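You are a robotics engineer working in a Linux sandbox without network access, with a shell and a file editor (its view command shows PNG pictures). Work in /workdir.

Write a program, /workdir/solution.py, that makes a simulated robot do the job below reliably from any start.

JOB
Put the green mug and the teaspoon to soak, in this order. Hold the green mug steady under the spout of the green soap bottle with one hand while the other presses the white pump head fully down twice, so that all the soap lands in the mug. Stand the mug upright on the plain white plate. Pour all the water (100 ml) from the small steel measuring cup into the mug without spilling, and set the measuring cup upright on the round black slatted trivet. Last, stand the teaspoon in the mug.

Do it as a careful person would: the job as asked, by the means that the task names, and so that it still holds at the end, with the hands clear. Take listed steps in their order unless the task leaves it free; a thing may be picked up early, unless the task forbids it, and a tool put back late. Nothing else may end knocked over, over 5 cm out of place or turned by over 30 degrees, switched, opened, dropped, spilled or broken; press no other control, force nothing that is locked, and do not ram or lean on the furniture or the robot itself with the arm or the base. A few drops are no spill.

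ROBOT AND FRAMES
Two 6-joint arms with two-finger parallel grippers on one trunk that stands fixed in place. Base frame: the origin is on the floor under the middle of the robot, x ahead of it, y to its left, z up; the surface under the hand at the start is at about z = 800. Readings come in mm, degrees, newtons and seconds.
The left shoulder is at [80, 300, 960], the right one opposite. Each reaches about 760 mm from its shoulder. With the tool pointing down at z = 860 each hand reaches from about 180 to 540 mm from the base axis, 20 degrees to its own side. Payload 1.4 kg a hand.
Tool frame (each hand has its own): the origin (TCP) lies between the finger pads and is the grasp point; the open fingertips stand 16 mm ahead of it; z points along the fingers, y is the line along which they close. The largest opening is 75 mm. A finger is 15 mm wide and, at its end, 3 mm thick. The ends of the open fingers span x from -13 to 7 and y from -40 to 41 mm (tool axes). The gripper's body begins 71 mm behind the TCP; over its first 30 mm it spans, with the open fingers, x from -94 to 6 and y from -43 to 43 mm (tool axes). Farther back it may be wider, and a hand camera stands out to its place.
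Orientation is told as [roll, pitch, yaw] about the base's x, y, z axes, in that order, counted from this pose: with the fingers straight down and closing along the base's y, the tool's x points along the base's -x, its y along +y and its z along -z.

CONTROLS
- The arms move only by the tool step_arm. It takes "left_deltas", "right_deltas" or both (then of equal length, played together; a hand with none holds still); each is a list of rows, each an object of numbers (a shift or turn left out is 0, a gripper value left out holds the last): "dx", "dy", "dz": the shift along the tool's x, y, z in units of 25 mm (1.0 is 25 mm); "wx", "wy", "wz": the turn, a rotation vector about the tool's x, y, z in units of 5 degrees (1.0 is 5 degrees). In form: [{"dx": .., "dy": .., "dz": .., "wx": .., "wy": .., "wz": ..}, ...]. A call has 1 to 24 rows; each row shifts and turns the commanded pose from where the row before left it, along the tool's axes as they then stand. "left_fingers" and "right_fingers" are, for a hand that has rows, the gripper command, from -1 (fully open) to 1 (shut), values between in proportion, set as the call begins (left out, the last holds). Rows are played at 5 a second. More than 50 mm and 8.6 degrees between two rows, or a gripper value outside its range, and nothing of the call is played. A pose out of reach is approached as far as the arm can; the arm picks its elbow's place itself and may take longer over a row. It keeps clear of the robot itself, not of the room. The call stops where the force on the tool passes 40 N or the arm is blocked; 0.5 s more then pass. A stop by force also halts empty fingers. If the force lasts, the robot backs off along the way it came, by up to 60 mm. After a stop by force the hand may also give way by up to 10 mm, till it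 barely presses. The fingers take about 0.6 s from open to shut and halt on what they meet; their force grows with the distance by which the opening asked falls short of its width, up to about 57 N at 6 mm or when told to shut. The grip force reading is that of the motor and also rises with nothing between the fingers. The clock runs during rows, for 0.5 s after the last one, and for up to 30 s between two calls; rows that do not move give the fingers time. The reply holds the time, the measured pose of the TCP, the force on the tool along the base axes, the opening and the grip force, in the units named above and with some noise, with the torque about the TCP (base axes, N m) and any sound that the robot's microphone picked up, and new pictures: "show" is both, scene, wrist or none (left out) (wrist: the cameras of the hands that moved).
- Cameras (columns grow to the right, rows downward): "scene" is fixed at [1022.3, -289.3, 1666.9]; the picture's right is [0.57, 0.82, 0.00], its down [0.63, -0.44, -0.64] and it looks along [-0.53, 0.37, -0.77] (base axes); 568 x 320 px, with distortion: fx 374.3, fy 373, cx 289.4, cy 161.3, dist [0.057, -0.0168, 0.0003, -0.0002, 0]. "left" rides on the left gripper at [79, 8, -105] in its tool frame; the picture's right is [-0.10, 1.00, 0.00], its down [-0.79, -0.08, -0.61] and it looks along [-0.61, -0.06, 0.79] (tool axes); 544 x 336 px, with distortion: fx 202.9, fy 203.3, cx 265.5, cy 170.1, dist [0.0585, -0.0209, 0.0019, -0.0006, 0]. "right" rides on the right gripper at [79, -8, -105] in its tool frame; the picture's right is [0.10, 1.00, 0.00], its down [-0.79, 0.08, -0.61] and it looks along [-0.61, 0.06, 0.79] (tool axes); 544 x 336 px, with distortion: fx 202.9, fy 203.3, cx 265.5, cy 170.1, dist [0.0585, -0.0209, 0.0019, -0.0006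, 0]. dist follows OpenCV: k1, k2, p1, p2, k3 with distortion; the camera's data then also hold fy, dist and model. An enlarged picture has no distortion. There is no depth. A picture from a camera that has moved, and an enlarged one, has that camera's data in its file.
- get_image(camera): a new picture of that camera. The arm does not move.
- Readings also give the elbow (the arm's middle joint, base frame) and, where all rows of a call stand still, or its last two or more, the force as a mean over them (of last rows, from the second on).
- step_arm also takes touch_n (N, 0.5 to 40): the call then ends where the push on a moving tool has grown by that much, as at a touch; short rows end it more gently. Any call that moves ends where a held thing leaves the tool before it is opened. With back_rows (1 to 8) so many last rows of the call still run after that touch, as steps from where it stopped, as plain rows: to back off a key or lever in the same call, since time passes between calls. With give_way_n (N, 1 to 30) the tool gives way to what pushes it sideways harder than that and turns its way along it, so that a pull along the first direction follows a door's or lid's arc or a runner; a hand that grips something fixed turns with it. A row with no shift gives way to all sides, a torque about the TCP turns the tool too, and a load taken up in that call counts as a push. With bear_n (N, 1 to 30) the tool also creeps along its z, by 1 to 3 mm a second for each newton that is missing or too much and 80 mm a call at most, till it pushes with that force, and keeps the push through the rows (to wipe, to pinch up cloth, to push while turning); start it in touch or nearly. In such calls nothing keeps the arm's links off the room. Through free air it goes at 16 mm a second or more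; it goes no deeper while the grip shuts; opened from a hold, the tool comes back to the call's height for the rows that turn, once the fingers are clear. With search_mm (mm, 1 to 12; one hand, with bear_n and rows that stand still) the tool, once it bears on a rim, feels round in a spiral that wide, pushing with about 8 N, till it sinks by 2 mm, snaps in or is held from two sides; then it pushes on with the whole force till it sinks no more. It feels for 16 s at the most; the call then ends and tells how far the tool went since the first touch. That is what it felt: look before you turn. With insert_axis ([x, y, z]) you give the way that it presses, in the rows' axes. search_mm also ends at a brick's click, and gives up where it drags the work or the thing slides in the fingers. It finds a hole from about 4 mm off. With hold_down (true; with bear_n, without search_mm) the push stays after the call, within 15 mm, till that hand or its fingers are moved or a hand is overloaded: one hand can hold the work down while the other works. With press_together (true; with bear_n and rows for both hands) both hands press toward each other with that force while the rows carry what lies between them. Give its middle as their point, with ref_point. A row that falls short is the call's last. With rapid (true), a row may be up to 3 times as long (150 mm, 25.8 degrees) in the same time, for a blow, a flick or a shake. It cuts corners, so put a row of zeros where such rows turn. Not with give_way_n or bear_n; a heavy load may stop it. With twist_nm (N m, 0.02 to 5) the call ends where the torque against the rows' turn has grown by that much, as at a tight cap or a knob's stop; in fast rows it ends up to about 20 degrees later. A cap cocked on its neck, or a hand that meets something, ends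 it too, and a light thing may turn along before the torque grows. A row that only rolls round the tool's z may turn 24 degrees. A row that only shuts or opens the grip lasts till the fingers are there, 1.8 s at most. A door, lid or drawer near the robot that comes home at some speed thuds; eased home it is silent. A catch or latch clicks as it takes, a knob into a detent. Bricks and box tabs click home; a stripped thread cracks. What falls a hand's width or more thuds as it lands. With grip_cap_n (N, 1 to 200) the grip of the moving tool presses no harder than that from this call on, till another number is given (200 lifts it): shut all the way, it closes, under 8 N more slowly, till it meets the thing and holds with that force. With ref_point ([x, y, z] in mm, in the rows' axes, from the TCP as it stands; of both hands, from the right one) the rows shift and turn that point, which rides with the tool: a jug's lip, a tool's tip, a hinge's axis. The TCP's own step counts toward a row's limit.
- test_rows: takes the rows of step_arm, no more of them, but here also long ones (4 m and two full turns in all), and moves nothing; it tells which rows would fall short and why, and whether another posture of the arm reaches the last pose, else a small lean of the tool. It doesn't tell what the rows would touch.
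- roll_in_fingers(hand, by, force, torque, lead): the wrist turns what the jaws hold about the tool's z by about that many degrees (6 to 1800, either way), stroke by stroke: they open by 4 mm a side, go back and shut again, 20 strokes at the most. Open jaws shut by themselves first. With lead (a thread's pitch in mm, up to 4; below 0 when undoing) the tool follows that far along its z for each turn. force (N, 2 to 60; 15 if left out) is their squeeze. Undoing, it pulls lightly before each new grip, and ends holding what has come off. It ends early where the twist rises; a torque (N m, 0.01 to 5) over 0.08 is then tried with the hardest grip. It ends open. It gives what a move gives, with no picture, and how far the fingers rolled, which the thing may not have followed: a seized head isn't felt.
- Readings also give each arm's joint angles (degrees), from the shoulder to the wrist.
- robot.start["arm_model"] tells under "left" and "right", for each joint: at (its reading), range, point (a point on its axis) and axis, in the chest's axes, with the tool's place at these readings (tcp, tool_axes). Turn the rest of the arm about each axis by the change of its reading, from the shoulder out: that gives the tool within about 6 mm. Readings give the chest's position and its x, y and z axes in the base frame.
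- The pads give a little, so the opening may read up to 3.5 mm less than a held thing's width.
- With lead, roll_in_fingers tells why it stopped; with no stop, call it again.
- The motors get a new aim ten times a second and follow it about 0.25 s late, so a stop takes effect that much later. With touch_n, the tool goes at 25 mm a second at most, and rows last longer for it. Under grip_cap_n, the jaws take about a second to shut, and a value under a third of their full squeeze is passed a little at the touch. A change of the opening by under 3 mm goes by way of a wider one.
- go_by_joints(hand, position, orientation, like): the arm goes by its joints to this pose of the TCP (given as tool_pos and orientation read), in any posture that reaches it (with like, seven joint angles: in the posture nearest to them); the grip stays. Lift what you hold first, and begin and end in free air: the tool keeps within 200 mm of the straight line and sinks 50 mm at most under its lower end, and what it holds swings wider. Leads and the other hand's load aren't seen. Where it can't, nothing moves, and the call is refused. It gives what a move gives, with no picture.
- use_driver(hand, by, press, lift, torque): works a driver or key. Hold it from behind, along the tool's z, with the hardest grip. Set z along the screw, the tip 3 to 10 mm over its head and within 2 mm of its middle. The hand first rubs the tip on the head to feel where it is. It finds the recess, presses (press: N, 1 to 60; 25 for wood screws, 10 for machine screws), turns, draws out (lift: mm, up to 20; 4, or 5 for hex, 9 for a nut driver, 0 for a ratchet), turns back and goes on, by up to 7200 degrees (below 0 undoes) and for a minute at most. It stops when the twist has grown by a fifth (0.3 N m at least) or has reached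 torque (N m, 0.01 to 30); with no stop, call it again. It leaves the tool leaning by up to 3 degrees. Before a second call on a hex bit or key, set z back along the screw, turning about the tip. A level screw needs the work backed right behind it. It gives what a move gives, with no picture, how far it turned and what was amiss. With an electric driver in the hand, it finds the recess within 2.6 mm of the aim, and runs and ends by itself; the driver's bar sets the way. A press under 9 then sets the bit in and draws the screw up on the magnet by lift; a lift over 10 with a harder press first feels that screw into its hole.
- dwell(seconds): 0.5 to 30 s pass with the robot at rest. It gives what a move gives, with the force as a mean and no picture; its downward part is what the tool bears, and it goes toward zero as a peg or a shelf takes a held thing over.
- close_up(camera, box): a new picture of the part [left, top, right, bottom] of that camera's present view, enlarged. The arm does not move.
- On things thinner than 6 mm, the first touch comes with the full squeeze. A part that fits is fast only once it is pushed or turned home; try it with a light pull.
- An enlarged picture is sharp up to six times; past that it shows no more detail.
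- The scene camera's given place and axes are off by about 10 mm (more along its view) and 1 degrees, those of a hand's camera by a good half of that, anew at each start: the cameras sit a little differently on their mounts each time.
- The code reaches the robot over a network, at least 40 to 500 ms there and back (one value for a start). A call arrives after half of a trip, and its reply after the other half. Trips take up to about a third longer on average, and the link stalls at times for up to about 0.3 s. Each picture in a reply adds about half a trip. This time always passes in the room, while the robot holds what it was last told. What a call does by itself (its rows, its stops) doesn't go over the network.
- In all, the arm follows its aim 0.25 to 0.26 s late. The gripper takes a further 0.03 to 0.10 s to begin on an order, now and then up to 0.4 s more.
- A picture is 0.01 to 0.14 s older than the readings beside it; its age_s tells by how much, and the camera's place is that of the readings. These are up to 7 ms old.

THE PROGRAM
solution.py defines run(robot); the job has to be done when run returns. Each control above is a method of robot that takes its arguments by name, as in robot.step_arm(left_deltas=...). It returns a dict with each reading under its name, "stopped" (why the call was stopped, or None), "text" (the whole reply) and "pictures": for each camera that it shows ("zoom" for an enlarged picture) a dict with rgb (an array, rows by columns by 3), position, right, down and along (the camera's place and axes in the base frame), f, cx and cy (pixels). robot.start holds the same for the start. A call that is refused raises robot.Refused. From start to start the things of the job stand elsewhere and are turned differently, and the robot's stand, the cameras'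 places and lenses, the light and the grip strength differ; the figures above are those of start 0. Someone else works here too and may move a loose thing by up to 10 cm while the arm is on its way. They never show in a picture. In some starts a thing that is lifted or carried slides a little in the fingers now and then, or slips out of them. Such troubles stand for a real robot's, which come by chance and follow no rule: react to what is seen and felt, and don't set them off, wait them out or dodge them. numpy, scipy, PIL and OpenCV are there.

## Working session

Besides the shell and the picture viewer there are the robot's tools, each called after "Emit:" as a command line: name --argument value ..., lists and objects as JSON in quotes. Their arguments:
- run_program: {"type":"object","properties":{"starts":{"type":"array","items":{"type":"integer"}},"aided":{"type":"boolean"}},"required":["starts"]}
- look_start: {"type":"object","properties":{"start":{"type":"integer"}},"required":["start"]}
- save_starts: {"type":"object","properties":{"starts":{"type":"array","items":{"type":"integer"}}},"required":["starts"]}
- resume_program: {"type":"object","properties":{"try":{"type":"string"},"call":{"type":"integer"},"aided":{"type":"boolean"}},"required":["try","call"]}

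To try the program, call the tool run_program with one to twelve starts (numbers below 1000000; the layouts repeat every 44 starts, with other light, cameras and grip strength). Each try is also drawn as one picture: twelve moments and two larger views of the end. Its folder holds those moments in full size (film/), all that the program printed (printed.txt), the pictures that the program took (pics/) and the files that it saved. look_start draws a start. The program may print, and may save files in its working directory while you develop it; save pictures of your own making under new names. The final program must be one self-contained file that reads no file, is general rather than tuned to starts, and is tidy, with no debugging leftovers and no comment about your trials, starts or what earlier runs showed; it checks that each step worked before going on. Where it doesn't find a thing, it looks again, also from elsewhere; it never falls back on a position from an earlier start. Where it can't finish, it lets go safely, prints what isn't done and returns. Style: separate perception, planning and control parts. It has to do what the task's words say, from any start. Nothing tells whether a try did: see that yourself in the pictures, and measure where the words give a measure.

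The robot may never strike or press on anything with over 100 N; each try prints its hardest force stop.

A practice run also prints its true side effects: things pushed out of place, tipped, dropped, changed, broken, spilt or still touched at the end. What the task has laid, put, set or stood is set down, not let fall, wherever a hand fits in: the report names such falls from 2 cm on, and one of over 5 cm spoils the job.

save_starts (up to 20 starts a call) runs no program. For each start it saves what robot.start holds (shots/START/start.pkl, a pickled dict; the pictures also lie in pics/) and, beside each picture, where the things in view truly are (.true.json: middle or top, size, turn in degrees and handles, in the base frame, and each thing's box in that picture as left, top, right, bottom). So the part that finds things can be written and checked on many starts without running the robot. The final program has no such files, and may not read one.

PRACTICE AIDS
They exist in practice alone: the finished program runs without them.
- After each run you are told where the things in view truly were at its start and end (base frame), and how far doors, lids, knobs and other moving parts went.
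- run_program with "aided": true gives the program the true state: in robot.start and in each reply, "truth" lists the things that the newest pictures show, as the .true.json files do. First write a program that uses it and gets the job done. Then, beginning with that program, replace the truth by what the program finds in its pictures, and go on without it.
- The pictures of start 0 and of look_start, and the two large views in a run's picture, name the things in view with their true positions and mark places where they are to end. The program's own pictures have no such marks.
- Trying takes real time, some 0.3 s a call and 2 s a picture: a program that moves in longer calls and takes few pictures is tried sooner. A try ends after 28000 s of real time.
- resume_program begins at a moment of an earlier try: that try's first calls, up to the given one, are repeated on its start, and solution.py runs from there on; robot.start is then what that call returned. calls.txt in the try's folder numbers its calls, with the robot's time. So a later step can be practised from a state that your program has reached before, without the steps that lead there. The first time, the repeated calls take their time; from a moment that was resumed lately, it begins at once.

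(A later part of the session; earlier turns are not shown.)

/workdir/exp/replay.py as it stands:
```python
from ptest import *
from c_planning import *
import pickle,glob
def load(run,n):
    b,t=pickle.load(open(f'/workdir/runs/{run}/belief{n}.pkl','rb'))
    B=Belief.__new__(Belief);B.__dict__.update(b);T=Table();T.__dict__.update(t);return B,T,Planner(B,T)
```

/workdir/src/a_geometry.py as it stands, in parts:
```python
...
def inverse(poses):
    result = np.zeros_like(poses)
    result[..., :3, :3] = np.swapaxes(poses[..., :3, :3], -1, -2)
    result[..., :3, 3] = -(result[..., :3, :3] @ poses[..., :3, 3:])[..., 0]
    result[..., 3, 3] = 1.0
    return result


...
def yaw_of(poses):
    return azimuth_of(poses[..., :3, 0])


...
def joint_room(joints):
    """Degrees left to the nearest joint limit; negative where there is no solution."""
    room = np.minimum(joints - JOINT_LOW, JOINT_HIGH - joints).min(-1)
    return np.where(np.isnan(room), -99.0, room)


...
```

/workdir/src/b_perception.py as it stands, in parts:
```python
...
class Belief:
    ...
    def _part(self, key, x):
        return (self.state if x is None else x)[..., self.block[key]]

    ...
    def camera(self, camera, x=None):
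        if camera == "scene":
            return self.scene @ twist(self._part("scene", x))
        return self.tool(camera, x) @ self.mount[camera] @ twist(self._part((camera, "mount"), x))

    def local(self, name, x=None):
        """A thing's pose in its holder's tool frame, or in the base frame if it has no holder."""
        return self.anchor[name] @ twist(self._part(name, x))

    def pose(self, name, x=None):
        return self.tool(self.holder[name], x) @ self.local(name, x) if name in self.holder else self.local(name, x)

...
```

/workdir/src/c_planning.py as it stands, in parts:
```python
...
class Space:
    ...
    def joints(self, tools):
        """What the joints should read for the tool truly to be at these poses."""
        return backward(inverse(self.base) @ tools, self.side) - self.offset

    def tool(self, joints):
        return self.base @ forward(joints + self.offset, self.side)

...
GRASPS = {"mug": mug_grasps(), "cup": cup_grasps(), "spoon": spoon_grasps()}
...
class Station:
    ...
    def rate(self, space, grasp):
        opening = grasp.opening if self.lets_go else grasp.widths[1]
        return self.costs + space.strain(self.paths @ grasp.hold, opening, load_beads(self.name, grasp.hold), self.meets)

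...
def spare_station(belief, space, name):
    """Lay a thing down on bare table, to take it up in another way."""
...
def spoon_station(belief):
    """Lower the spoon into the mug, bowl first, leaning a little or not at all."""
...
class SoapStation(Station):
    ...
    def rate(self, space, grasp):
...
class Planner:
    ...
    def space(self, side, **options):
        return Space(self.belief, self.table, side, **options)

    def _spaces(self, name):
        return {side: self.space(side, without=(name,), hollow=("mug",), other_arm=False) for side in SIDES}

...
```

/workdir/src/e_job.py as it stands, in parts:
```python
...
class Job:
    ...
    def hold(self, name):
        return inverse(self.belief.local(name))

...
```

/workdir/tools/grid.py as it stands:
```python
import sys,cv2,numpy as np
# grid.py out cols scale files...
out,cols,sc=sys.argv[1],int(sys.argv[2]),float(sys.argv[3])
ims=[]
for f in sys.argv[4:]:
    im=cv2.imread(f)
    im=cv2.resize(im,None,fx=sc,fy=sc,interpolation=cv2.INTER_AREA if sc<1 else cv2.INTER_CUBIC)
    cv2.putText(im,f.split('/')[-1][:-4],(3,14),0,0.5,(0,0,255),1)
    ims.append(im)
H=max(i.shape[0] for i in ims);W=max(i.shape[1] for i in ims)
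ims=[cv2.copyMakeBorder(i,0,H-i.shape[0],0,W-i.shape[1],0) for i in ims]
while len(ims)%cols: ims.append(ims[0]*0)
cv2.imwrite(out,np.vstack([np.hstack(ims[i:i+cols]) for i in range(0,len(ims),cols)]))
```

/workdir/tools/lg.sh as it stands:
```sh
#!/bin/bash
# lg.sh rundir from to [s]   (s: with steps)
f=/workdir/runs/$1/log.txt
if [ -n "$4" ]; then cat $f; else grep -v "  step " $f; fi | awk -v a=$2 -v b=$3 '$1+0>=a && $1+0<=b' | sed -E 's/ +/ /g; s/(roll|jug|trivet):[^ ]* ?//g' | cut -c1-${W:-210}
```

```bash
cd /workdir && for s in 49 51; do echo == $s; grep -n "PICK spoon" runs/031_start$s/log.txt; grep -v "  step " runs/031_start$s/log.txt | sed -n '/PICK spoon/,$p' | sed -E 's/ +/ /g' | cut -c1-200 | head -48; done
```

```text
== 49
395: 523.2 PICK spoon right 11 [6.2 6.2 6.2]
 523.2 PICK spoon right 11 [6.2 6.2 6.2]
 524.4 view 107 right jug:0.64/0.7/1 spoon:0.47/0.6/0 
 524.4 view 108 scene bottle:0.60/1.0/0 trivet:?0.93/0.3/0,?0.93/0.3/0 jug:0.77/0.8/0 cup:0.92/0.5/0 spoon:0.85/0.9/0 
 524.4 check right {'spoon': True} | spoon err[ 5 -10 0] y0 tilt 1/0
 527.0 settled right miss 1.3 W -0.1
 528.2 view 109 right jug:0.61/0.8/5 spoon:0.43/0.6/0 
 528.2 view 110 scene bottle:0.58/1.0/0 trivet:?0.93/0.3/0,?0.93/0.3/0 jug:0.78/0.8/0 cup:0.91/0.5/0 spoon:0.83/0.9/0 
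 528.2 check right {'spoon': True} | spoon err[ 5 -9 0] y0 tilt 1/0
 533.3 settled right miss 1.2 W -0.2
 534.5 find right spoon True 0.52/0.6 err[149 15 0] y-8 tilt 0/0
 534.5 view 111 right jug:0.56/0.7/0 spoon:F-0.06/0.9/0,?0.31/1.0/0,0.66/0.5/1 
 534.5 find scene spoon True 0.67/0.6 err[ 5 -3 0] y-6 tilt 0/0
 534.5 view 112 scene bottle:0.55/1.0/0 trivet:0.97/0.7/0 jug:0.77/1.0/0 cup:0.92/1.0/0 spoon:F-0.15/0.8/4,F-0.29/0.7/6,0.66/0.7/0 
 534.5 check right {'spoon': True} | spoon err[ 5 -3 0] y-6 tilt 0/0
 540.8 settled right miss 1.7 W -0.2
 545.3 MOVED teaspoon [-5. 1. 0.] -12.0
 550.8 hold [113, 114] None [64.] err[ 4 -12 7] y4 tilt 13/22
 552.7 view 115 right spoon:0.62/0.9/6,0.42/0.7/5,0.57/0.9/0 jug:0.61/0.9/0 
 552.7 view 116 scene bottle:0.59/1.0/0 jug:0.75/0.7/0 cup:?0.86/0.3/0,?0.84/0.3/0 spoon:?0.30/0.7/2,?0.51/0.7/10 
 552.7 check right {'spoon': True} | spoon err[ 4 -12 7] y3 tilt 14/23
 552.7 BROUGHT spoon Station ('mug', 'plate') None inf
 552.7 BROUGHT spoon Station () None inf
 552.7 TROUBLE there is no place for the spoon
 552.7 RECOVER 116
 552.7 BROUGHT spoon Station ('mug', 'plate') None inf
 552.7 BROUGHT spoon Station () None inf
 552.7 TROUBLE there is no place for the spoon
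 552.7 RECOVER 116
 552.7 BROUGHT spoon Station ('mug', 'plate') None inf
 552.7 BROUGHT spoon Station () None inf
 552.7 TROUBLE there is no place for the spoon
 552.7 RECOVER 116
 552.7 BROUGHT spoon Station ('mug', 'plate') None inf
 552.7 BROUGHT spoon Station () None inf
 552.7 TROUBLE there is no place for the spoon
 552.7 RECOVER 116
 552.7 BROUGHT spoon Station ('mug', 'plate') None inf
 552.7 BROUGHT spoon Station () None inf
 552.7 TROUBLE there is no place for the spoon
 552.7 RECOVER 116
 552.7 BROUGHT spoon Station ('mug', 'plate') None inf
 552.7 BROUGHT spoon Station () None inf
 552.7 TROUBLE there is no place for the spoon
 552.7 RECOVER 116
 552.7 BROUGHT spoon Station ('mug', 'plate') None inf
 552.7 BROUGHT spoon Station () None inf
 552.7 TROUBLE there is no place for the spoon
 552.7 RECOVER 116
== 51
331: 504.6 PICK spoon left 2 [6.1 6.2 6.2]
 504.6 PICK spoon left 2 [6.1 6.2 6.2]
 506.0 view 87 left trivet:?0.84/0.3/1,?0.86/0.3/1 cup:0.76/0.9/0 spoon:0.52/0.7/1 
 506.0 view 88 scene bottle:0.63/1.0/0 trivet:?0.94/0.4/0,?0.94/0.4/0 jug:0.70/0.5/0 cup:0.87/1.0/0 spoon:0.62/0.9/0 
 506.0 check left {'spoon': True} | spoon err[1 1 0] y0 tilt 0/0
 514.6 settled left miss 3.4 W -0.1
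 516.0 view 89 left trivet:?0.82/0.3/2,?0.85/0.3/1 cup:0.72/0.8/0 spoon:0.63/0.8/0 
 516.0 view 90 scene bottle:0.64/1.0/0 trivet:?0.93/0.4/0,?0.93/0.4/0 jug:0.70/0.5/0 cup:0.88/1.0/0 spoon:0.62/1.0/0 
 516.0 check left {'spoon': True} | spoon err[1 1 0] y0 tilt 0/0
 520.0 settled left miss 1.2 W 0.5
 521.4 find left spoon False 0.37/0.9 err[1 1 0] y0 tilt 0/0
 521.4 view 91 left trivet:?0.77/0.4/2 cup:0.68/0.6/0 spoon:F0.18/0.8/0,?0.49/0.8/0 
 521.4 view 92 scene bottle:0.65/1.0/0 trivet:?0.93/0.4/0,?0.93/0.4/0 jug:0.71/0.5/0 cup:0.87/1.0/0 spoon:0.50/0.8/0 
 521.4 check left {'spoon': False} | spoon err[1 1 0] y0 tilt 0/0
 525.1 settled left miss 0.6 W 0.5
 529.5 MOVED teaspoon [-10. -2. 4.] 12.0
 535.9 hold [93, 94] None [47. 64.] err[-1 -3 -7] y4 tilt 84/76
 539.0 view 95 left spoon:0.42/0.7/7,0.52/0.9/1,0.41/0.7/0 trivet:?0.82/0.3/2,?0.86/0.3/0 plate:?0.24/0.3/6 cup:0.74/0.9/0 
 539.0 view 96 scene bottle:0.61/1.0/0 cup:0.87/0.7/0 spoon:0.70/0.9/18 
 539.0 check left {'spoon': True} | spoon err[-1 2 -5] y0 tilt 86/76
 539.0 BROUGHT spoon Station ('mug', 'plate') None inf
 539.0 BROUGHT spoon Station () None inf
 539.0 TROUBLE there is no place for the spoon
 539.0 RECOVER 96
 539.0 BROUGHT spoon Station ('mug', 'plate') None inf
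 539.0 BROUGHT spoon Station () None inf
 539.0 TROUBLE there is no place for the spoon
 539.0 RECOVER 96
 539.0 BROUGHT spoon Station ('mug', 'plate') None inf
 539.0 BROUGHT spoon Station () None inf
 539.0 TROUBLE there is no place for the spoon
 539.0 RECOVER 96
 539.0 BROUGHT spoon Station ('mug', 'plate') None inf
 539.0 BROUGHT spoon Station () None inf
 539.0 TROUBLE there is no place for the spoon
 539.0 RECOVER 96
 539.0 BROUGHT spoon Station ('mug', 'plate') None inf
 539.0 BROUGHT spoon Station () None inf
 539.0 TROUBLE there is no place for the spoon
 539.0 RECOVER 96
 539.0 BROUGHT spoon Station ('mug', 'plate') None inf
 539.0 BROUGHT spoon Station () None inf
 539.0 TROUBLE there is no place for the spoon
 539.0 RECOVER 96
 539.0 BROUGHT spoon Station ('mug', 'plate') None inf
 539.0 BROUGHT spoon Station () None inf
 539.0 TROUBLE there is no place for the spoon
 539.0 RECOVER 96
 539.0 BROUGHT spoon Station ('mug', 'plate') None inf
```

```bash
cd /workdir/exp && cat > t50.py <<'E'
from replay import *
for run,n,side,gi in (('031_start49',116,'right',11),('031_start51',96,'left',2)):
    B,T,P=load(run,n);name='spoon';S=spoon_station(B);hold=inverse(B.local(name));g=replace(GRASPS[name][gi],hold=hold)
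    print(run,B.pose('mug')[:3,3],B.pose('spoon')[:3,3],B.joints[side]);print(hold.round(2));print(GRASPS[name][gi].hold.round(2))
    sp=P._spaces(name)[side]
    c=S.rate(sp,g);print(np.sort(c)[:5], 'orig',np.sort(S.rate(sp,GRASPS[name][gi]))[:5])
    paths=S.paths@hold;j=sp.joints(paths);room=np.minimum(joint_room(j), np.nan_to_num(0.6 * (j[..., 2] - 20.0))).min(-1)
    print('reach ok',(room>1).sum())
    sp2=P.space(side,other_arm=False);spare=spare_station(B,sp2,name);print(len(spare.costs),np.sort(spare.rate(sp2,g))[:5],np.sort(spare.rate(sp2,GRASPS[name][gi]))[:5])
    j=sp2.joints(spare.paths@hold);room=np.minimum(joint_room(j), np.nan_to_num(0.6 * (j[..., 2] - 20.0))).min(-1);print('reach ok',(room>1).sum())
E
python3 t50.py
```

```text
031_start49 [ 383.5 -485.9  806.9] [ 581.7 -124.2  865.8] [20.7 54.5 56.4 38.6 36.4 58.2]
[[-0.5  0.1  0.8 84.5]
 [ 0.   1.  -0.2 -1.5]
 [-0.8 -0.1 -0.5 19.9]
 [ 0.   0.   0.   1. ]]
[[-0.7  0.   0.7 79.5]
 [ 0.   1.   0.   0. ]
 [-0.7  0.  -0.7 15.8]
 [ 0.   0.   0.   1. ]]
[inf inf inf inf inf] orig [inf inf inf inf inf]
reach ok 0
226 [inf inf inf inf inf] [0.6 0.6 0.6 0.6 0.6]
reach ok 110
031_start51 [ 540.4 -148.5  805.6] [596.2 239.2 848.1] [-10.5  57.   49.7  51.1 -22.4 -73. ]
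[[ -0.8   0.2   0.5  69.2]
 [  0.5  -0.2   0.8 -13. ]
 [  0.3   1.    0.1   5.8]
 [  0.    0.    0.    1. ]]
[[-0.9  0.   0.5 69.2]
 [ 0.   1.   0.   0. ]
 [-0.5  0.  -0.9 16.9]
 [ 0.   0.   0.   1. ]]
[inf inf inf inf inf] orig [inf inf inf inf inf]
reach ok 38
222 [inf inf inf inf inf] [0. 0. 0. 0. 0.]
reach ok 7
```

```bash
cd /workdir && python3 tools/grid.py view/a.jpg 2 0.8 runs/031_start49/v109.jpg runs/031_start49/v111.jpg runs/031_start49/v115.jpg runs/031_start51/v089.jpg runs/031_start51/v091.jpg runs/031_start51/v095.jpg
```

```text
(no output)
```

View /workdir/view/a.jpg

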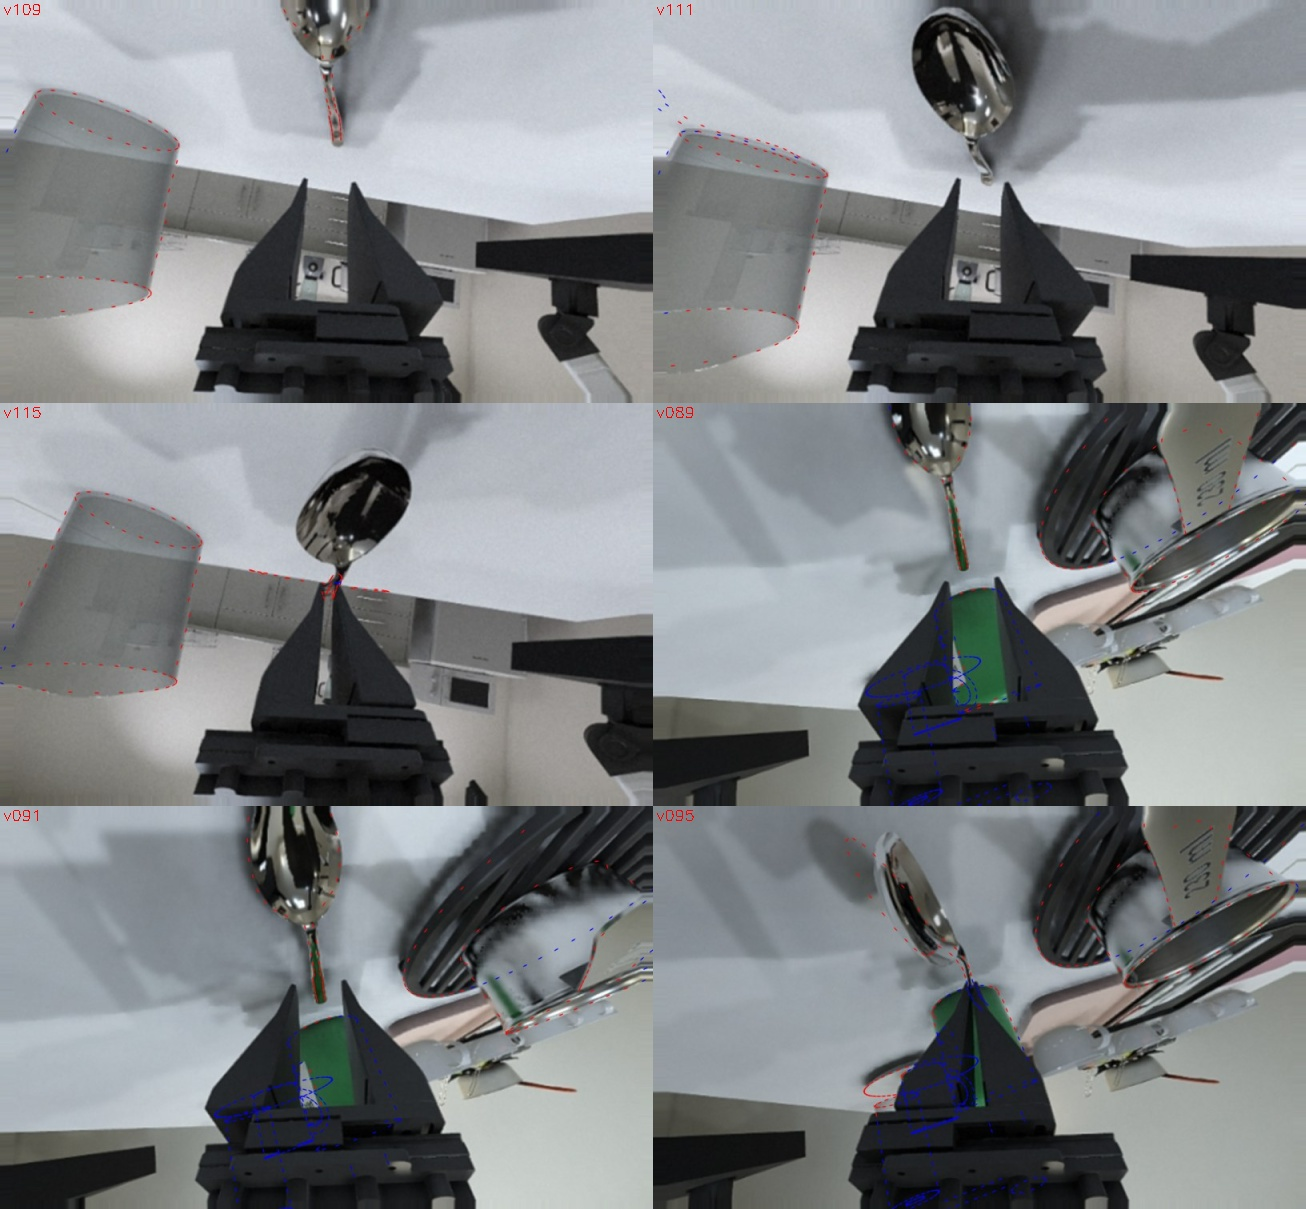

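```bash
cd /workdir/exp && cat > t51.py <<'E'
from replay import *
B,T,P=load('031_start49',116)
for n in B.anchor: print(n,B.pose(n)[:3,3],yaw_of(B.pose(n)),(inverse(B.camera('right'))@B.pose(n))[:3,3])
for p in ('offset','base','mount'): print(p,B._part(('right',p),None))
print(B.tool('right').round(2));print(B.camera('right').round(2))
print('scene',B._part('scene',None))
E
python3 t51.py; cd ..; grep -E "have|cal " runs/031_start49/log.txt; grep -E "find|MOVED" runs/031_start49/log.txt | tail -20
```

```text
bottle [ 584.3 -304.   799.5] 178.31878461876707 [   0.  -110.  -112.8]
trivet [ 778.9 -184.8  799.4] 0.03629975425967871 [-184.2 -120.7   21.4]
plate [ 385.  -486.8  800.4] -0.05939734599310426 [ 184.9 -108.5 -310.1]
mug [ 383.5 -485.9  806.9] 14.972449735066398 [ 185.4 -101.8 -310.5]
roll [ 369.7 -753.2  800.1] 0.0031938799331040985 [ 184.3 -152.4 -573.3]
jug [776.   35.3 800.6] -0.015456900705951874 [-168.6  -81.1  237.4]
cup [ 779.7 -187.   816.9] 179.1854170515392 [-188.2 -104.3   16.5]
spoon [ 581.7 -124.2  865.8] 89.98302548345931 [  1.7 -14.   53.1]
offset [ 0.2  0.3  0.1  1.6 -1.6 -2.8]
base [ 8.8 -1.6 -1.4  0.1 -0.4  0. ]
mount [-4.4 -1.7 -6.8 -0.1 -0.3  0.4]
[[ -0.   -1.    0.2 583.2]
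 [ -0.7   0.1   0.7 -37.5]
 [ -0.7  -0.1  -0.7 864.2]
 [  0.    0.    0.    1. ]]
[[  -1.    -0.2    0.1  576.5]
 [   0.1    0.2    1.  -174.1]
 [  -0.2    1.    -0.2  888.2]
 [   0.     0.     0.     1. ]]
scene [-0.8 -4.4  2.7  0.7  0.3 -0.4]
  73.0   have bottle [ 585.  -302.3] -179 True err[ 5 -3  0] y0 tilt 0/0
  73.0   have trivet [ 777.  -184.1] 0 True err[ 2 -2  0] y0 tilt 0/0
  73.0   have plate [ 386.1 -487.2] 0 True err[ 3 -3  0] y0 tilt 0/0
  73.0   have mug [ 479.8 -224.4] -113 True err[ 4 -4  0] y0 tilt 0/0
  73.0   have roll [ 372.5 -753. ] 0 True 
  73.0   have jug [777.4  37.8] 0 True 
  73.0   have cup [399.3  -8.3] -102 True err[ 4 -3  0] y0 tilt 0/0
  73.0   have spoon [ 594.8 -115.6] 98 True err[ 4 -2  0] y0 tilt 0/0
  73.0   cal left [-0.   0.1  0.  -0.1  0.2 -0.2] [2.7 1.1 2.8]
  73.0   cal right [-0.2 -0.2  0.   1.4 -1.1 -2.4] [ 7.3 -3.2 -0.4]
   0.0    find scene bottle True 0.59/1.0 err[14 -9  0] y0 tilt 0/0
   0.0    find scene trivet True 0.97/1.0 err[13 -7  0] y0 tilt 0/0
   0.0    find scene mug True 0.74/0.8 err[ 9 -8  0] y0 tilt 0/0
   0.0    find scene roll True 0.86/1.0 
  29.8    find scene bottle True 0.53/1.0 err[ 10 -10   0] y0 tilt 0/0
  29.8    find scene trivet True 0.97/1.0 err[ 12 -12   0] y0 tilt 0/0
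  29.8    find scene plate True 0.95/1.0 err[ 12 -10   0] y0 tilt 0/0
  29.8    find scene mug True 0.83/0.9 err[ 12 -11   1] y0 tilt 0/0
  29.8    find scene roll True 0.85/1.0 
  29.8    find scene jug True 0.81/1.0 
  29.8    find scene cup True 0.78/1.0 err[ 14 -10   0] y0 tilt 0/0
  29.8    find scene spoon True 0.85/1.0 err[15 -9  0] y0 tilt 0/0
 534.5    find right spoon True 0.52/0.6 err[149  15   0] y-8 tilt 0/0
 534.5    find scene spoon True 0.67/0.6 err[ 5 -3  0] y-6 tilt 0/0
 545.3 MOVED teaspoon [-5.  1.  0.] -12.0
```

```bash
cd /workdir && for s in 60 63; do echo == $s; cat runs/031_start$s/printed.txt | uniq -c; done; grep -v "  step " runs/031_start60/log.txt | sed -n '/PICK spoon/,$p' | sed -E 's/ +/ /g; s/(roll|jug|trivet|cup|plate|mug):[^ ]* ?//g' | cut -c1-170 | head -70
```

```text
== 60
      1 teaspoon in the mug: the fingers missed the spoon
      1 teaspoon in the mug: the spoon has been moved
      1 teaspoon in the mug: the fingers missed the spoon
      6 teaspoon in the mug: no hand gets at the spoon
      1 Giving up: no hand gets at the spoon
      1 Not done: teaspoon in the mug
== 63
      1 soap in the mug: the bottle is gone from its place
      1 soap in the mug: the mug needs another way
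      7 soap in the mug: there is no place for the mug
      1 Giving up: there is no place for the mug
      1 clearing the left hand: there is no place for the mug
      1 Not done: soap in the mug, mug on the plate, water in the mug, measuring cup on the trivet, teaspoon in the mug
 495.6 PICK spoon right 1 [11.6 inf inf]
 497.3 view 76 right spoon:0.64/0.6/0 
 497.3 view 77 scene bottle:?0.76/0.4/0,?0.77/0.4/0 spoon:0.71/1.0/0 
 497.3 check right {'spoon': True} | spoon err[ 0 -2 0] y0 tilt 0/0
 506.0 settled right miss 3.0 W -0.4
 507.6 view 78 right spoon:0.71/0.6/0 
 507.6 view 79 scene bottle:?0.72/0.4/0,?0.70/0.4/0 spoon:0.68/0.9/0 
 507.6 check right {'spoon': True} | spoon err[ 0 -2 0] y0 tilt 0/0
 513.4 settled right miss 1.3 W -0.1
 514.9 view 80 right spoon:0.54/0.6/1 
 514.9 view 81 scene bottle:?0.71/0.4/0,?0.73/0.4/0 spoon:0.72/0.8/0 
 514.9 check right {'spoon': True} | spoon err[ 0 -3 0] y0 tilt 0/0
 522.7 settled right miss 1.7 W -0.5
 527.4 MOVED teaspoon [-2. 2. 0.] 18.0
 532.6 TROUBLE the fingers missed the spoon
 532.6 RECOVER 81
 541.0 look_at [620.2 -62.3 800.2]
 541.0 route right 2 m26 gaps [43.7 58.1] to [28.5 50.8 55.9 36.2 4.2 6.4]
 550.4 view 82 right spoon:?0.04/0.6/2,0.61/0.5/5 
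 550.4 route right 1 m26 gaps [59. 26.] to [23.3 61. 39.9 58.7 -6.1 31.7]
 555.1 view 83 right spoon:0.64/0.6/0 
 555.1 view 84 scene bottle:0.66/0.7/0 spoon:?0.23/1.0/16,0.69/0.9/8 
 555.1 TROUBLE the spoon has been moved
 555.1 RECOVER 84
 559.8 route right 2 m26 gaps [60. 6.] to [13.2 57. 48.7 57.1 28.4 85.4]
 566.3 view 85 right spoon:0.48/0.6/1 
 566.3 view 86 scene bottle:0.58/0.5/0 spoon:0.65/0.8/0 
 566.3 check right {'spoon': True} | spoon err[ 0 -3 -1] y0 tilt 1/13
 570.7 PICK spoon right 6 [ 9. 11.7 inf]
 572.2 view 87 right spoon:0.53/0.9/0 
 572.2 view 88 scene bottle:?0.41/0.3/0,?0.44/0.3/0 spoon:0.67/0.9/0 
 572.2 check right {'spoon': True} | spoon err[ 0 -3 -1] y0 tilt 1/13
 579.4 settled right miss 1.1 W 0.2
 580.9 view 89 right spoon:0.56/0.9/0 
 580.9 view 90 scene bottle:?0.45/0.3/0,?0.38/0.3/0 spoon:0.66/0.9/0 
 580.9 check right {'spoon': True} | spoon err[ 0 -4 0] y0 tilt 1/13
 590.4 settled right miss 3.3 W 0.5
 591.9 view 91 right spoon:0.46/0.7/0 
 591.9 view 92 scene spoon:0.68/0.7/0 
 591.9 check right {'spoon': True} | spoon err[ 0 -4 -1] y0 tilt 1/13
 600.0 settled right miss 1.2 W 0.5
 605.1 MOVED teaspoon [18. 3. 0.] -18.0
 607.6 MOVED teaspoon [13. 0. 0.] 10.0
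 610.2 TROUBLE the fingers missed the spoon
 610.2 RECOVER 92
 617.6 look_at [602.6 -58.9 800.2]
 617.6 route right 2 m26 gaps [29.1 38.5] to [29.5 46.3 63.9 32.6 4.3 6.3]
 625.3 find right spoon True 0.51/0.7 err[-17 -7 0] y-14 tilt 0/18
 625.3 view 93 right spoon:F-0.31/0.6/3,?0.36/0.7/19,0.49/0.7/0 
 625.3 TROUBLE no hand gets at the spoon
 625.3 RECOVER 93
 629.3 look_at [634.3 -63.2 800. ]
 629.3 route right 1 m26 gaps [59.3 60. ] to [27.8 55.1 48. 39.6 4.6 6.4]
 633.0 view 94 right spoon:?0.37/0.5/0,?0.39/0.5/1 
 633.0 look_at [634.2 -63.2 800. ]
 633.0 route right 1 m26 gaps [60. 31.2] to [23.2 53.9 48.3 61.8 14.5 41.5]
 638.5 view 95 right spoon:?0.34/0.9/2,0.63/0.9/7 
 638.5 TROUBLE no hand gets at the spoon
 638.5 RECOVER 95
 642.5 look_at [641.1 -55.9 800. ]
 642.5 route right 1 m26 gaps [37.5 60. ] to [25.4 52.1 48.4 45.3 10.5 15.5]
 646.9 view 96 right spoon:0.54/0.6/2 
 646.9 TROUBLE no hand gets at the spoon
 646.9 RECOVER 96
 650.8 look_at [641.6 -54.1 799.2]
 650.8 route right 1 m26 gaps [60. 39.] to [30. 51. 58.6 31.3 -0.6 -0. ]
 654.9 view 97 right spoon:0.43/0.7/0 
 654.9 TROUBLE no hand gets at the spoon
 654.9 RECOVER 97
 658.4 look_at [642. -54.3 799. ]
```

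```bash
cd /workdir && python3 tools/grid.py view/a.jpg 2 0.8 runs/031_start60/v077.jpg runs/031_start60/v080.jpg runs/031_start60/v082.jpg runs/031_start60/v083.jpg runs/031_start60/v091.jpg runs/031_start60/v095.jpg; tools/lg.sh 031_start60 514 533 s; tools/lg.sh 031_start60 592 611 s
```

```text
 514.9 view 80 right plate:?0.43/0.4/0 cup:0.74/0.8/0 spoon:0.54/0.6/1 
 514.9 view 81 scene bottle:?0.71/0.4/0,?0.73/0.4/0 cup:0.84/1.0/0 spoon:0.72/0.8/0 
 514.9 check right {'spoon': True} | spoon err[ 0 -3 0] y0 tilt 0/0
 518.4 step r 2 [ 593.3 -128.1 827.6] w 25.5 F [0.8 0.3 0.8] 
 519.8 step r 2 [ 590.8 -129.5 820.7] w 25.5 F [6.8 2.3 1.3] 
 521.2 step r 2 [ 591.8 -128. 827.5] w 25.5 F [-14.5 -5.2 -1.1] 
 522.7 step r 2 [ 593.1 -130.3 824.3] w 25.5 F [-2.3 -0.4 0.6] 
 522.7 settled right miss 1.7 W -0.5
 525.0 step r 6 [ 591.5 -130.9 819.4] w 25.5 F [-8.8 -3.5 4.6] 
 527.4 MOVED teaspoon [-2. 2. 0.] 18.0
 527.4 step r 6 [ 598.9 -128.9 822.5] w 0.0 F [-0.6 -0.9 4.1] 
 529.8 step r 6 [ 598.8 -130.6 819.7] w 25.9 F [-4.8 -3.2 3.3] 
 532.6 step r 9 [ 592.5 -132.1 862.4] w 26.0 F [4.4 1.6 0.5] 
 532.6 TROUBLE the fingers missed the spoon
 532.6 RECOVER 81
 595.7 step r 4 [ 597. -130.8 820.7] w 26.0 F [ 3.3 0.4 -0.7] 
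 597.2 step r 2 [ 598.1 -132.6 820.1] w 26.0 F [6.3 1.3 0.4] 
 598.6 step r 2 [ 596.1 -130. 821.9] w 26.0 F [ 0.7 0.7 -2.1] 
 600.0 step r 2 [ 596.2 -131.2 823.2] w 26.0 F [ 3.1 0.4 -2. ] 
 600.0 settled right miss 1.2 W 0.5
 602.6 step r 8 [ 595.1 -131.3 818.6] w 26.0 F [-0.3 0.2 5.8] 
 605.1 MOVED teaspoon [18. 3. 0.] -18.0
 605.1 step r 6 [ 597.5 -131.2 814.8] w 0.0 F [0.4 0.3 4.3] 
 607.6 MOVED teaspoon [13. 0. 0.] 10.0
 607.6 step r 6 [ 608.5 -129.4 819.1] w 25.9 F [0.9 0.6 3.3] 
 610.2 step r 8 [ 595.8 -132.1 858.9] w 26.0 F [-1.9 -0.4 -1.6] 
 610.2 TROUBLE the fingers missed the spoon
 610.2 RECOVER 92
```

View /workdir/view/a.jpg

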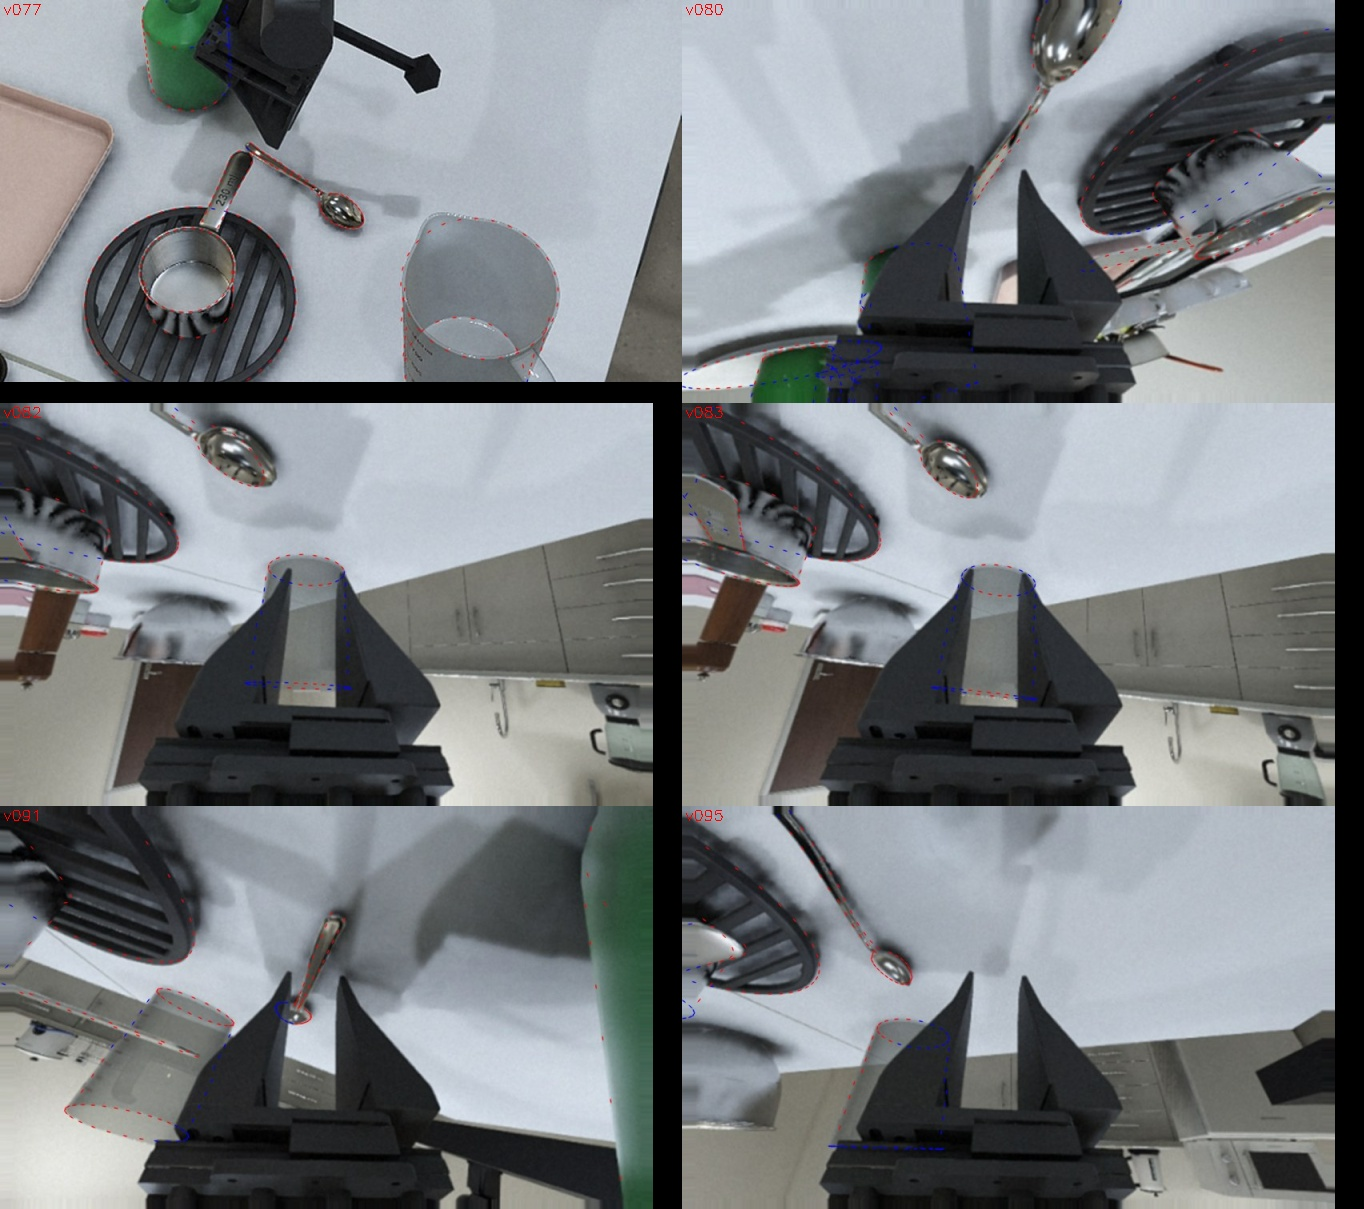

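```bash
cd /workdir && W=170 tools/lg.sh 031_start63 60 175 s | head -90; cat exp/plan2.py exp/plantest.py
```

```text
 62.9 step l 8 [ 267.3 280.9 1090.2] w 20.4 F [1.5 1.7 1.2] 
 64.3 view 5 left bottle:0.73/0.7/3 plate:0.70/0.8/0 mug:0.73/1.0/0 cup:0.72/0.9/1 
 64.3 route left 1 m26 gaps [40.2 40.2] to [-35.9 -14.8 92.1 78.7 -1.7 -3.7]
 67.9 step l 8 [ 250.7 160. 1089.7] w 20.4 F [-0.1 1.4 -0.3] 
 69.5 view 6 left bottle:0.74/0.5/0 plate:0.78/1.0/0 mug:0.75/0.9/0 cup:?0.90/0.3/0,?0.91/0.3/0 spoon:0.81/1.0/0 
 69.5 route left 1 m26 gaps [40.6 60. ] to [ 39. -33.7 100.5 68.2 -2.9 -2.9]
 74.6 step l 16 [ 229.4 428.5 1129.9] w 20.4 F [ 1.7 -1.4 3. ] 
 74.6 route right 1 m26 gaps [60. 38.6] to [-18.2 -17.7 94.1 79.6 -0.7 -1.6]
 77.1 step r 8 [ 269.8 -370.1 1089.3] w 20.1 F [-3. 0.5 -5.2] 
 78.6 view 7 right plate:0.68/0.5/1 
 78.6 route right 1 m26 gaps [38.1 38.1] to [ 4.8 -19.7 95.3 80.4 2.1 4.8]
 82.2 step r 8 [ 269.5 -279.2 1090.2] w 20.1 F [ 2.2 -1.1 1.7] 
 83.7 view 8 right bottle:0.67/0.8/3 plate:0.61/0.9/0 mug:0.73/1.0/1 cup:0.58/0.7/1 
 83.7 route right 1 m26 gaps [38.4 38.4] to [ 35.9 -14.8 92.1 78.7 1.7 3.7]
 87.2 step r 8 [ 251.6 -159.2 1090.2] w 20.1 F [-1.1 -1.8 -3. ] 
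 88.7 view 9 right bottle:0.51/0.5/1 plate:0.65/0.7/1 mug:0.78/0.8/0 cup:0.71/1.0/1 
 88.7 route right 1 m26 gaps [37.9 60. ] to [-39. -33.7 100.5 68.2 2.9 2.9]
 93.8 step r 16 [ 228.9 -428.6 1131.2] w 20.1 F [1.5 1.2 3.4] 
 93.8 have bottle [531.2 50.9] -179 True err[1 1 0] y0 tilt 0/0
 93.8 have trivet [745.6 192.4] 0 True err[0 1 0] y0 tilt 0/0
 93.8 have plate [ 354.3 -166.8] 0 True err[1 1 0] y0 tilt 0/0
 93.8 have mug [443.7 51.6] 89 True err[2 3 0] y0 tilt 0/0
 93.8 have roll [ 321.3 -399.1] 0 True 
 93.8 have jug [723.2 391.7] 0 True 
 93.8 have cup [323. 269.] -60 True err[2 2 0] y0 tilt 0/0
 93.8 have spoon [542.7 233.5] -98 True err[1 2 0] y1 tilt 0/0
 93.8 cal left [-0. -0.2 -0.1 0. 0.8 -1.1] [0.3 0.4 1. ]
 93.8 cal right [-0. -0.3 -0. 0.7 -0.3 -0.7] [ 3. 0.2 -1.4]
 99.8 step l 6 [ 229.7 428.3 1129.6] w 44.4 F [-0.7 0.2 0.3] 
 99.8 route left 2 m26 gaps [60. 8.] to [ -9.8 25.8 97.9 41.8 -57.7 -71.2]
 103.3 step l 12 [ 439.8 388.9 1132.3] w 44.4 F [-3.9 0. -3. ] 
 106.9 step l 13 [471.2 189.7 969.4] w 44.4 F [-5.2 -0.2 -1.5] 
 108.5 view 10 left bottle:0.72/1.0/0 plate:0.75/0.7/2 mug:0.85/1.0/0 
 108.5 view 11 scene bottle:0.69/1.0/1 plate:0.89/1.0/0 mug:0.80/0.6/0 cup:0.66/0.7/0 spoon:0.71/1.0/0 
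 108.5 check left {'mug': True} | mug err[2 2 0] y0 tilt 0/0
 113.0 step l 7 [440.8 114.8 917.4] w 44.4 F [-1.6 -0.4 1.4] 
 113.0 PICK mug left 2 [4. 4.3 4.4]
 114.5 view 12 left bottle:0.71/0.7/2 plate:0.75/0.4/1 mug:0.75/1.0/0 
 114.5 view 13 scene bottle:0.69/1.0/0 plate:0.88/1.0/0 mug:0.81/0.6/0 cup:0.66/0.6/0 spoon:0.73/1.0/0 
 114.5 check left {'mug': True} | mug err[2 3 1] y0 tilt 0/0
 118.4 step l 5 [441.4 114.4 910.4] w 44.4 F [1.4 0.1 1.1] 
 118.4 settled left miss 1.4 W 0.1
 119.8 view 14 left bottle:0.73/0.7/0 plate:0.77/0.4/0 mug:0.66/0.9/0 
 119.8 view 15 scene bottle:0.67/1.0/0 plate:0.90/1.0/0 mug:0.80/0.5/0 cup:0.71/0.6/0 spoon:0.70/1.0/0 
 119.8 check left {'mug': True} | mug err[2 3 1] y0 tilt 0/0
 124.0 step l 6 [441.3 115.2 869.3] w 44.4 F [-1.6 0.7 2. ] 
 124.0 settled left miss 1.5 W -0.0
 125.4 view 16 left bottle:0.82/0.5/0 plate:0.37/0.4/0 mug:0.73/0.8/1 
 125.4 view 17 scene bottle:0.66/1.0/0 plate:0.90/1.0/0 mug:?0.74/0.4/0,?0.70/0.4/0 cup:0.64/0.4/0 spoon:0.82/1.0/0 
 125.4 check left {'mug': True} | mug err[2 3 1] y0 tilt 0/0
 128.9 step l 2 [441.4 116. 868.9] w 44.4 F [-1.6 -0.5 0.4] 
 128.9 settled left miss 1.8 W -0.0
 131.6 step l 6 [441.2 115.9 868.3] w 13.4 F [-1.7 -1.8 1.9] 
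 133.9 step l 7 [440.9 115.7 872.6] w 13.4 F [-5.9 -0.7 -6.1] 
 136.5 step l 8 [441.9 115.9 919.4] w 13.4 F [ 0. -0.6 -4.8] 
 137.9 view 18 left bottle:0.66/0.8/0 plate:0.75/0.4/1 mug:0.79/0.7/0 
 137.9 view 19 scene bottle:0.75/1.0/0 plate:0.89/1.0/0 mug:0.90/0.6/0 cup:0.71/0.7/0 spoon:0.71/0.8/0 
 137.9 check left {'mug': True} | mug err[2 3 1] y0 tilt 0/0
 137.9 route left 3 m26 gaps [-3. 24.2] to [-47.2 2.1 140.4 -14.7 27.5 21.9]
 143.3 MOVED soap bottle [-84. -18. 0.] 20.0
 143.3 step l 8 [371.2 92.4 979.5] w 13.4 F [ 8.5 1. -5.8] 
 146.3 MOVED soap bottle [-138. -57. 0.] -16.0
 146.3 step l 10 [230.3 50.4 986.1] w 13.4 F [ 5. -0.4 -3.9] 
 149.5 MOVED side plate [ 4. -11. 0.] -7.0
 149.5 MOVED soap bottle [ 42. -16. 0.] -14.0
 149.5 step l 11 [277.2 41. 950. ] w 13.4 F [-0.9 2.5 1.8] 
 151.0 view 20 left plate:?-0.81/0.6/6 mug:?0.39/0.7/3,?0.52/0.8/9 
 151.0 find scene bottle False -0.12/0.9 err[182 93 0] y0 tilt 0/0
 151.0 view 21 scene bottle:F-0.83/1.0/0,F-0.76/1.0/3 plate:0.27/0.9/15 cup:0.72/1.0/0 spoon:0.78/1.0/0 
 151.0 TROUBLE the bottle is gone from its place
 151.0 RECOVER 21
 151.0 find scene bottle True 0.80/1.0 err[2 2 0] y0 tilt 0/0
 151.0 look_at [352.3 -38.7 800. ]
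 151.0 route right 2 m26 gaps [60. 46.6] to [ 25. 8.4 119.3 26.9 1.4 2.8]
 164.3 step r 9 [ 345. -341.7 1083.2] w 20.1 F [-1. -0.7 1.1] 
 167.5 step r 11 [ 378.7 -150.9 880.3] w 20.1 F [-1.8 -1.8 1. ] 
 168.9 view 22 right bottle:0.80/1.0/0,0.80/1.0/0,0.56/0.7/1 plate:0.78/0.6/19 
 168.9 route right 2 m26 gaps [43.8 60. ] to [-39. -33.7 100.5 68.2 2.9 2.9]
 173.9 step r 12 [ 358.1 -365.7 1091.6] w 20.1 F [ 0. 0.7 -2.9] 
from plantest import *
for n in (4,27,35,42):
  B,tb,T=world(n,float(sys.argv[1]))
  for s in SIDES: B.joints[s]=PARK[s].copy()
  print(n,{k:(T[k][:2,3].round().astype(int).tolist(),int(yaw_of(T[k]))) for k in ('bottle','mug','plate','cup')},'dist',[int(length((T['bottle'][:3,3]-arm_root(s))[:2])) for s in SIDES],[int(length((carry(T['bottle'],[87.,0,0])-arm_root(s))[:2])) for s in SIDES],'plate',int(length((T['plate'][:3,3]-arm_root('right'))[:2])))
  P=Planner(B,tb);S=SoapStation(P);print({s:len(S.presses[s]) for s in SIDES})
  sp=P._spaces('mug')
  for s in SIDES:
    st=seat_station(B,'mug','plate')
    print('  ',s,'hold',[i for i,g in enumerate(GRASPS['mug']) if np.isfinite(Station.rate(S,sp[s],g).min())],'soap',[(i,round(float(S.rate(sp[s],g).min()),1)) for i,g in enumerate(GRASPS['mug']) if np.isfinite(S.rate(sp[s],g).min())],'seat',sum(np.isfinite(st.rate(sp[s],g).min()) for g in GRASPS['mug']))
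from ptest import *
from c_planning import *
import pickle
def world(n,off=0):
    st=pickle.load(open(f'/workdir/shots/{n}/start.pkl','rb'));B=Belief(st);T=TP(truth(n));tb=Table()
    for k in T: B.place(k,T[k],np.ones(6))
    loc=carry(inverse(T['bottle']@turn('z',180)),np.c_[tb.GRID.reshape(-1,2),np.full(tb.inside.size,800)]).reshape(tb.inside.shape+(3,))
    hull=(loc[...,0]>-330)&(loc[...,1]<400);cl=(loc[...,0]>85)&(loc[...,1]<-30)|(loc[...,1]<-640)&hull
    tb.inside=hull&tb.IN_REACH;tb._clutter=tb._distance(cl);tb._room=tb._distance(cl|~hull)
    for s in SIDES: B.state[B.block[s,'offset']][3]=off;B.state[B.block[s,'base']][0]=off*4
    return B,tb,T
PARK={s:backward(pointing([230,430*SIGN[s],1130],35*SIGN[s],45),s) for s in SIDES}
def sim(n,off=0,routes=True):
    B,tb,T=world(n,off);P=Planner(B,tb);out=[];t0=time.time()
    for s in SIDES:
        w=way_up(P.space(s),B.joints[s],20,1090);out.append('X' if w is None else str(len(w)));B.joints[s]=PARK[s].copy()
    def go(s,tool,op,name=None,hold=None):
        sp=P.space(s);q=sp.joints(tool)
        r=Router(sp,op,name,hold).route(B.joints[s],q) if routes else [0]
        if r is not None: B.joints[s]=q
        return r
    steps={'mug':[lambda:SoapStation(P),lambda:seat_station(B,'mug','plate')],'cup':[lambda:PourStation(B),lambda:seat_station(B,'cup','trivet')],'spoon':[lambda:spoon_station(B)]}
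    for name,mk in steps.items():
        out.append('| '+name);mk=list(mk);it=0
        while mk and it<12:
            it+=1;sts=[f() for f in mk]
            if name not in B.holder:
                o=P.picks(name,sts)
                if not o: out.append('NOPICK!!');break
                s,g,tool=o[0];r=go(s,raised(tool,HOVER),g.opening);out.append('%s%d(%.1f)/%s'%(s[0].upper(),GRASPS[name].index(g),P.totals[0],len(r) if r else '!!'))
                B.joints[s]=P.space(s).joints(raised(tool,HOVER));B.define(name,lambda x:np.tile(inverse(g.hold),(len(x),1,1)),np.ones(6),s);continue
            st,c=P.next_station(name,sts,s,g)
            if not np.isfinite(c.min()): out.append('NOWAY!!');B.forget(name);break
            i=c.argmin();r=go(s,st.paths[i,0]@g.hold,g.widths[1],name,g.hold);out.append('%s(%.1f)/%s'%('do' if st is sts[0] else 'lay',c.min(),len(r) if r else '!!'))
            B.joints[s]=P.space(s).joints(st.paths[i,0]@g.hold)
            if st is sts[0]: mk.pop(0)
            if st.lets_go:
                B.place(name,st.paths[i,-1],np.ones(6))
                if name!='spoon' and not go(s,P.space(s).tool(PARK[s]),20): out.append('park!!')
                B.joints[s]=PARK[s].copy()
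    print(n,*out,'%.0fs'%(time.time()-t0),flush=True)
if __name__=='__main__':
    for n in map(int,sys.argv[2:]): sim(n,float(sys.argv[1]))
```

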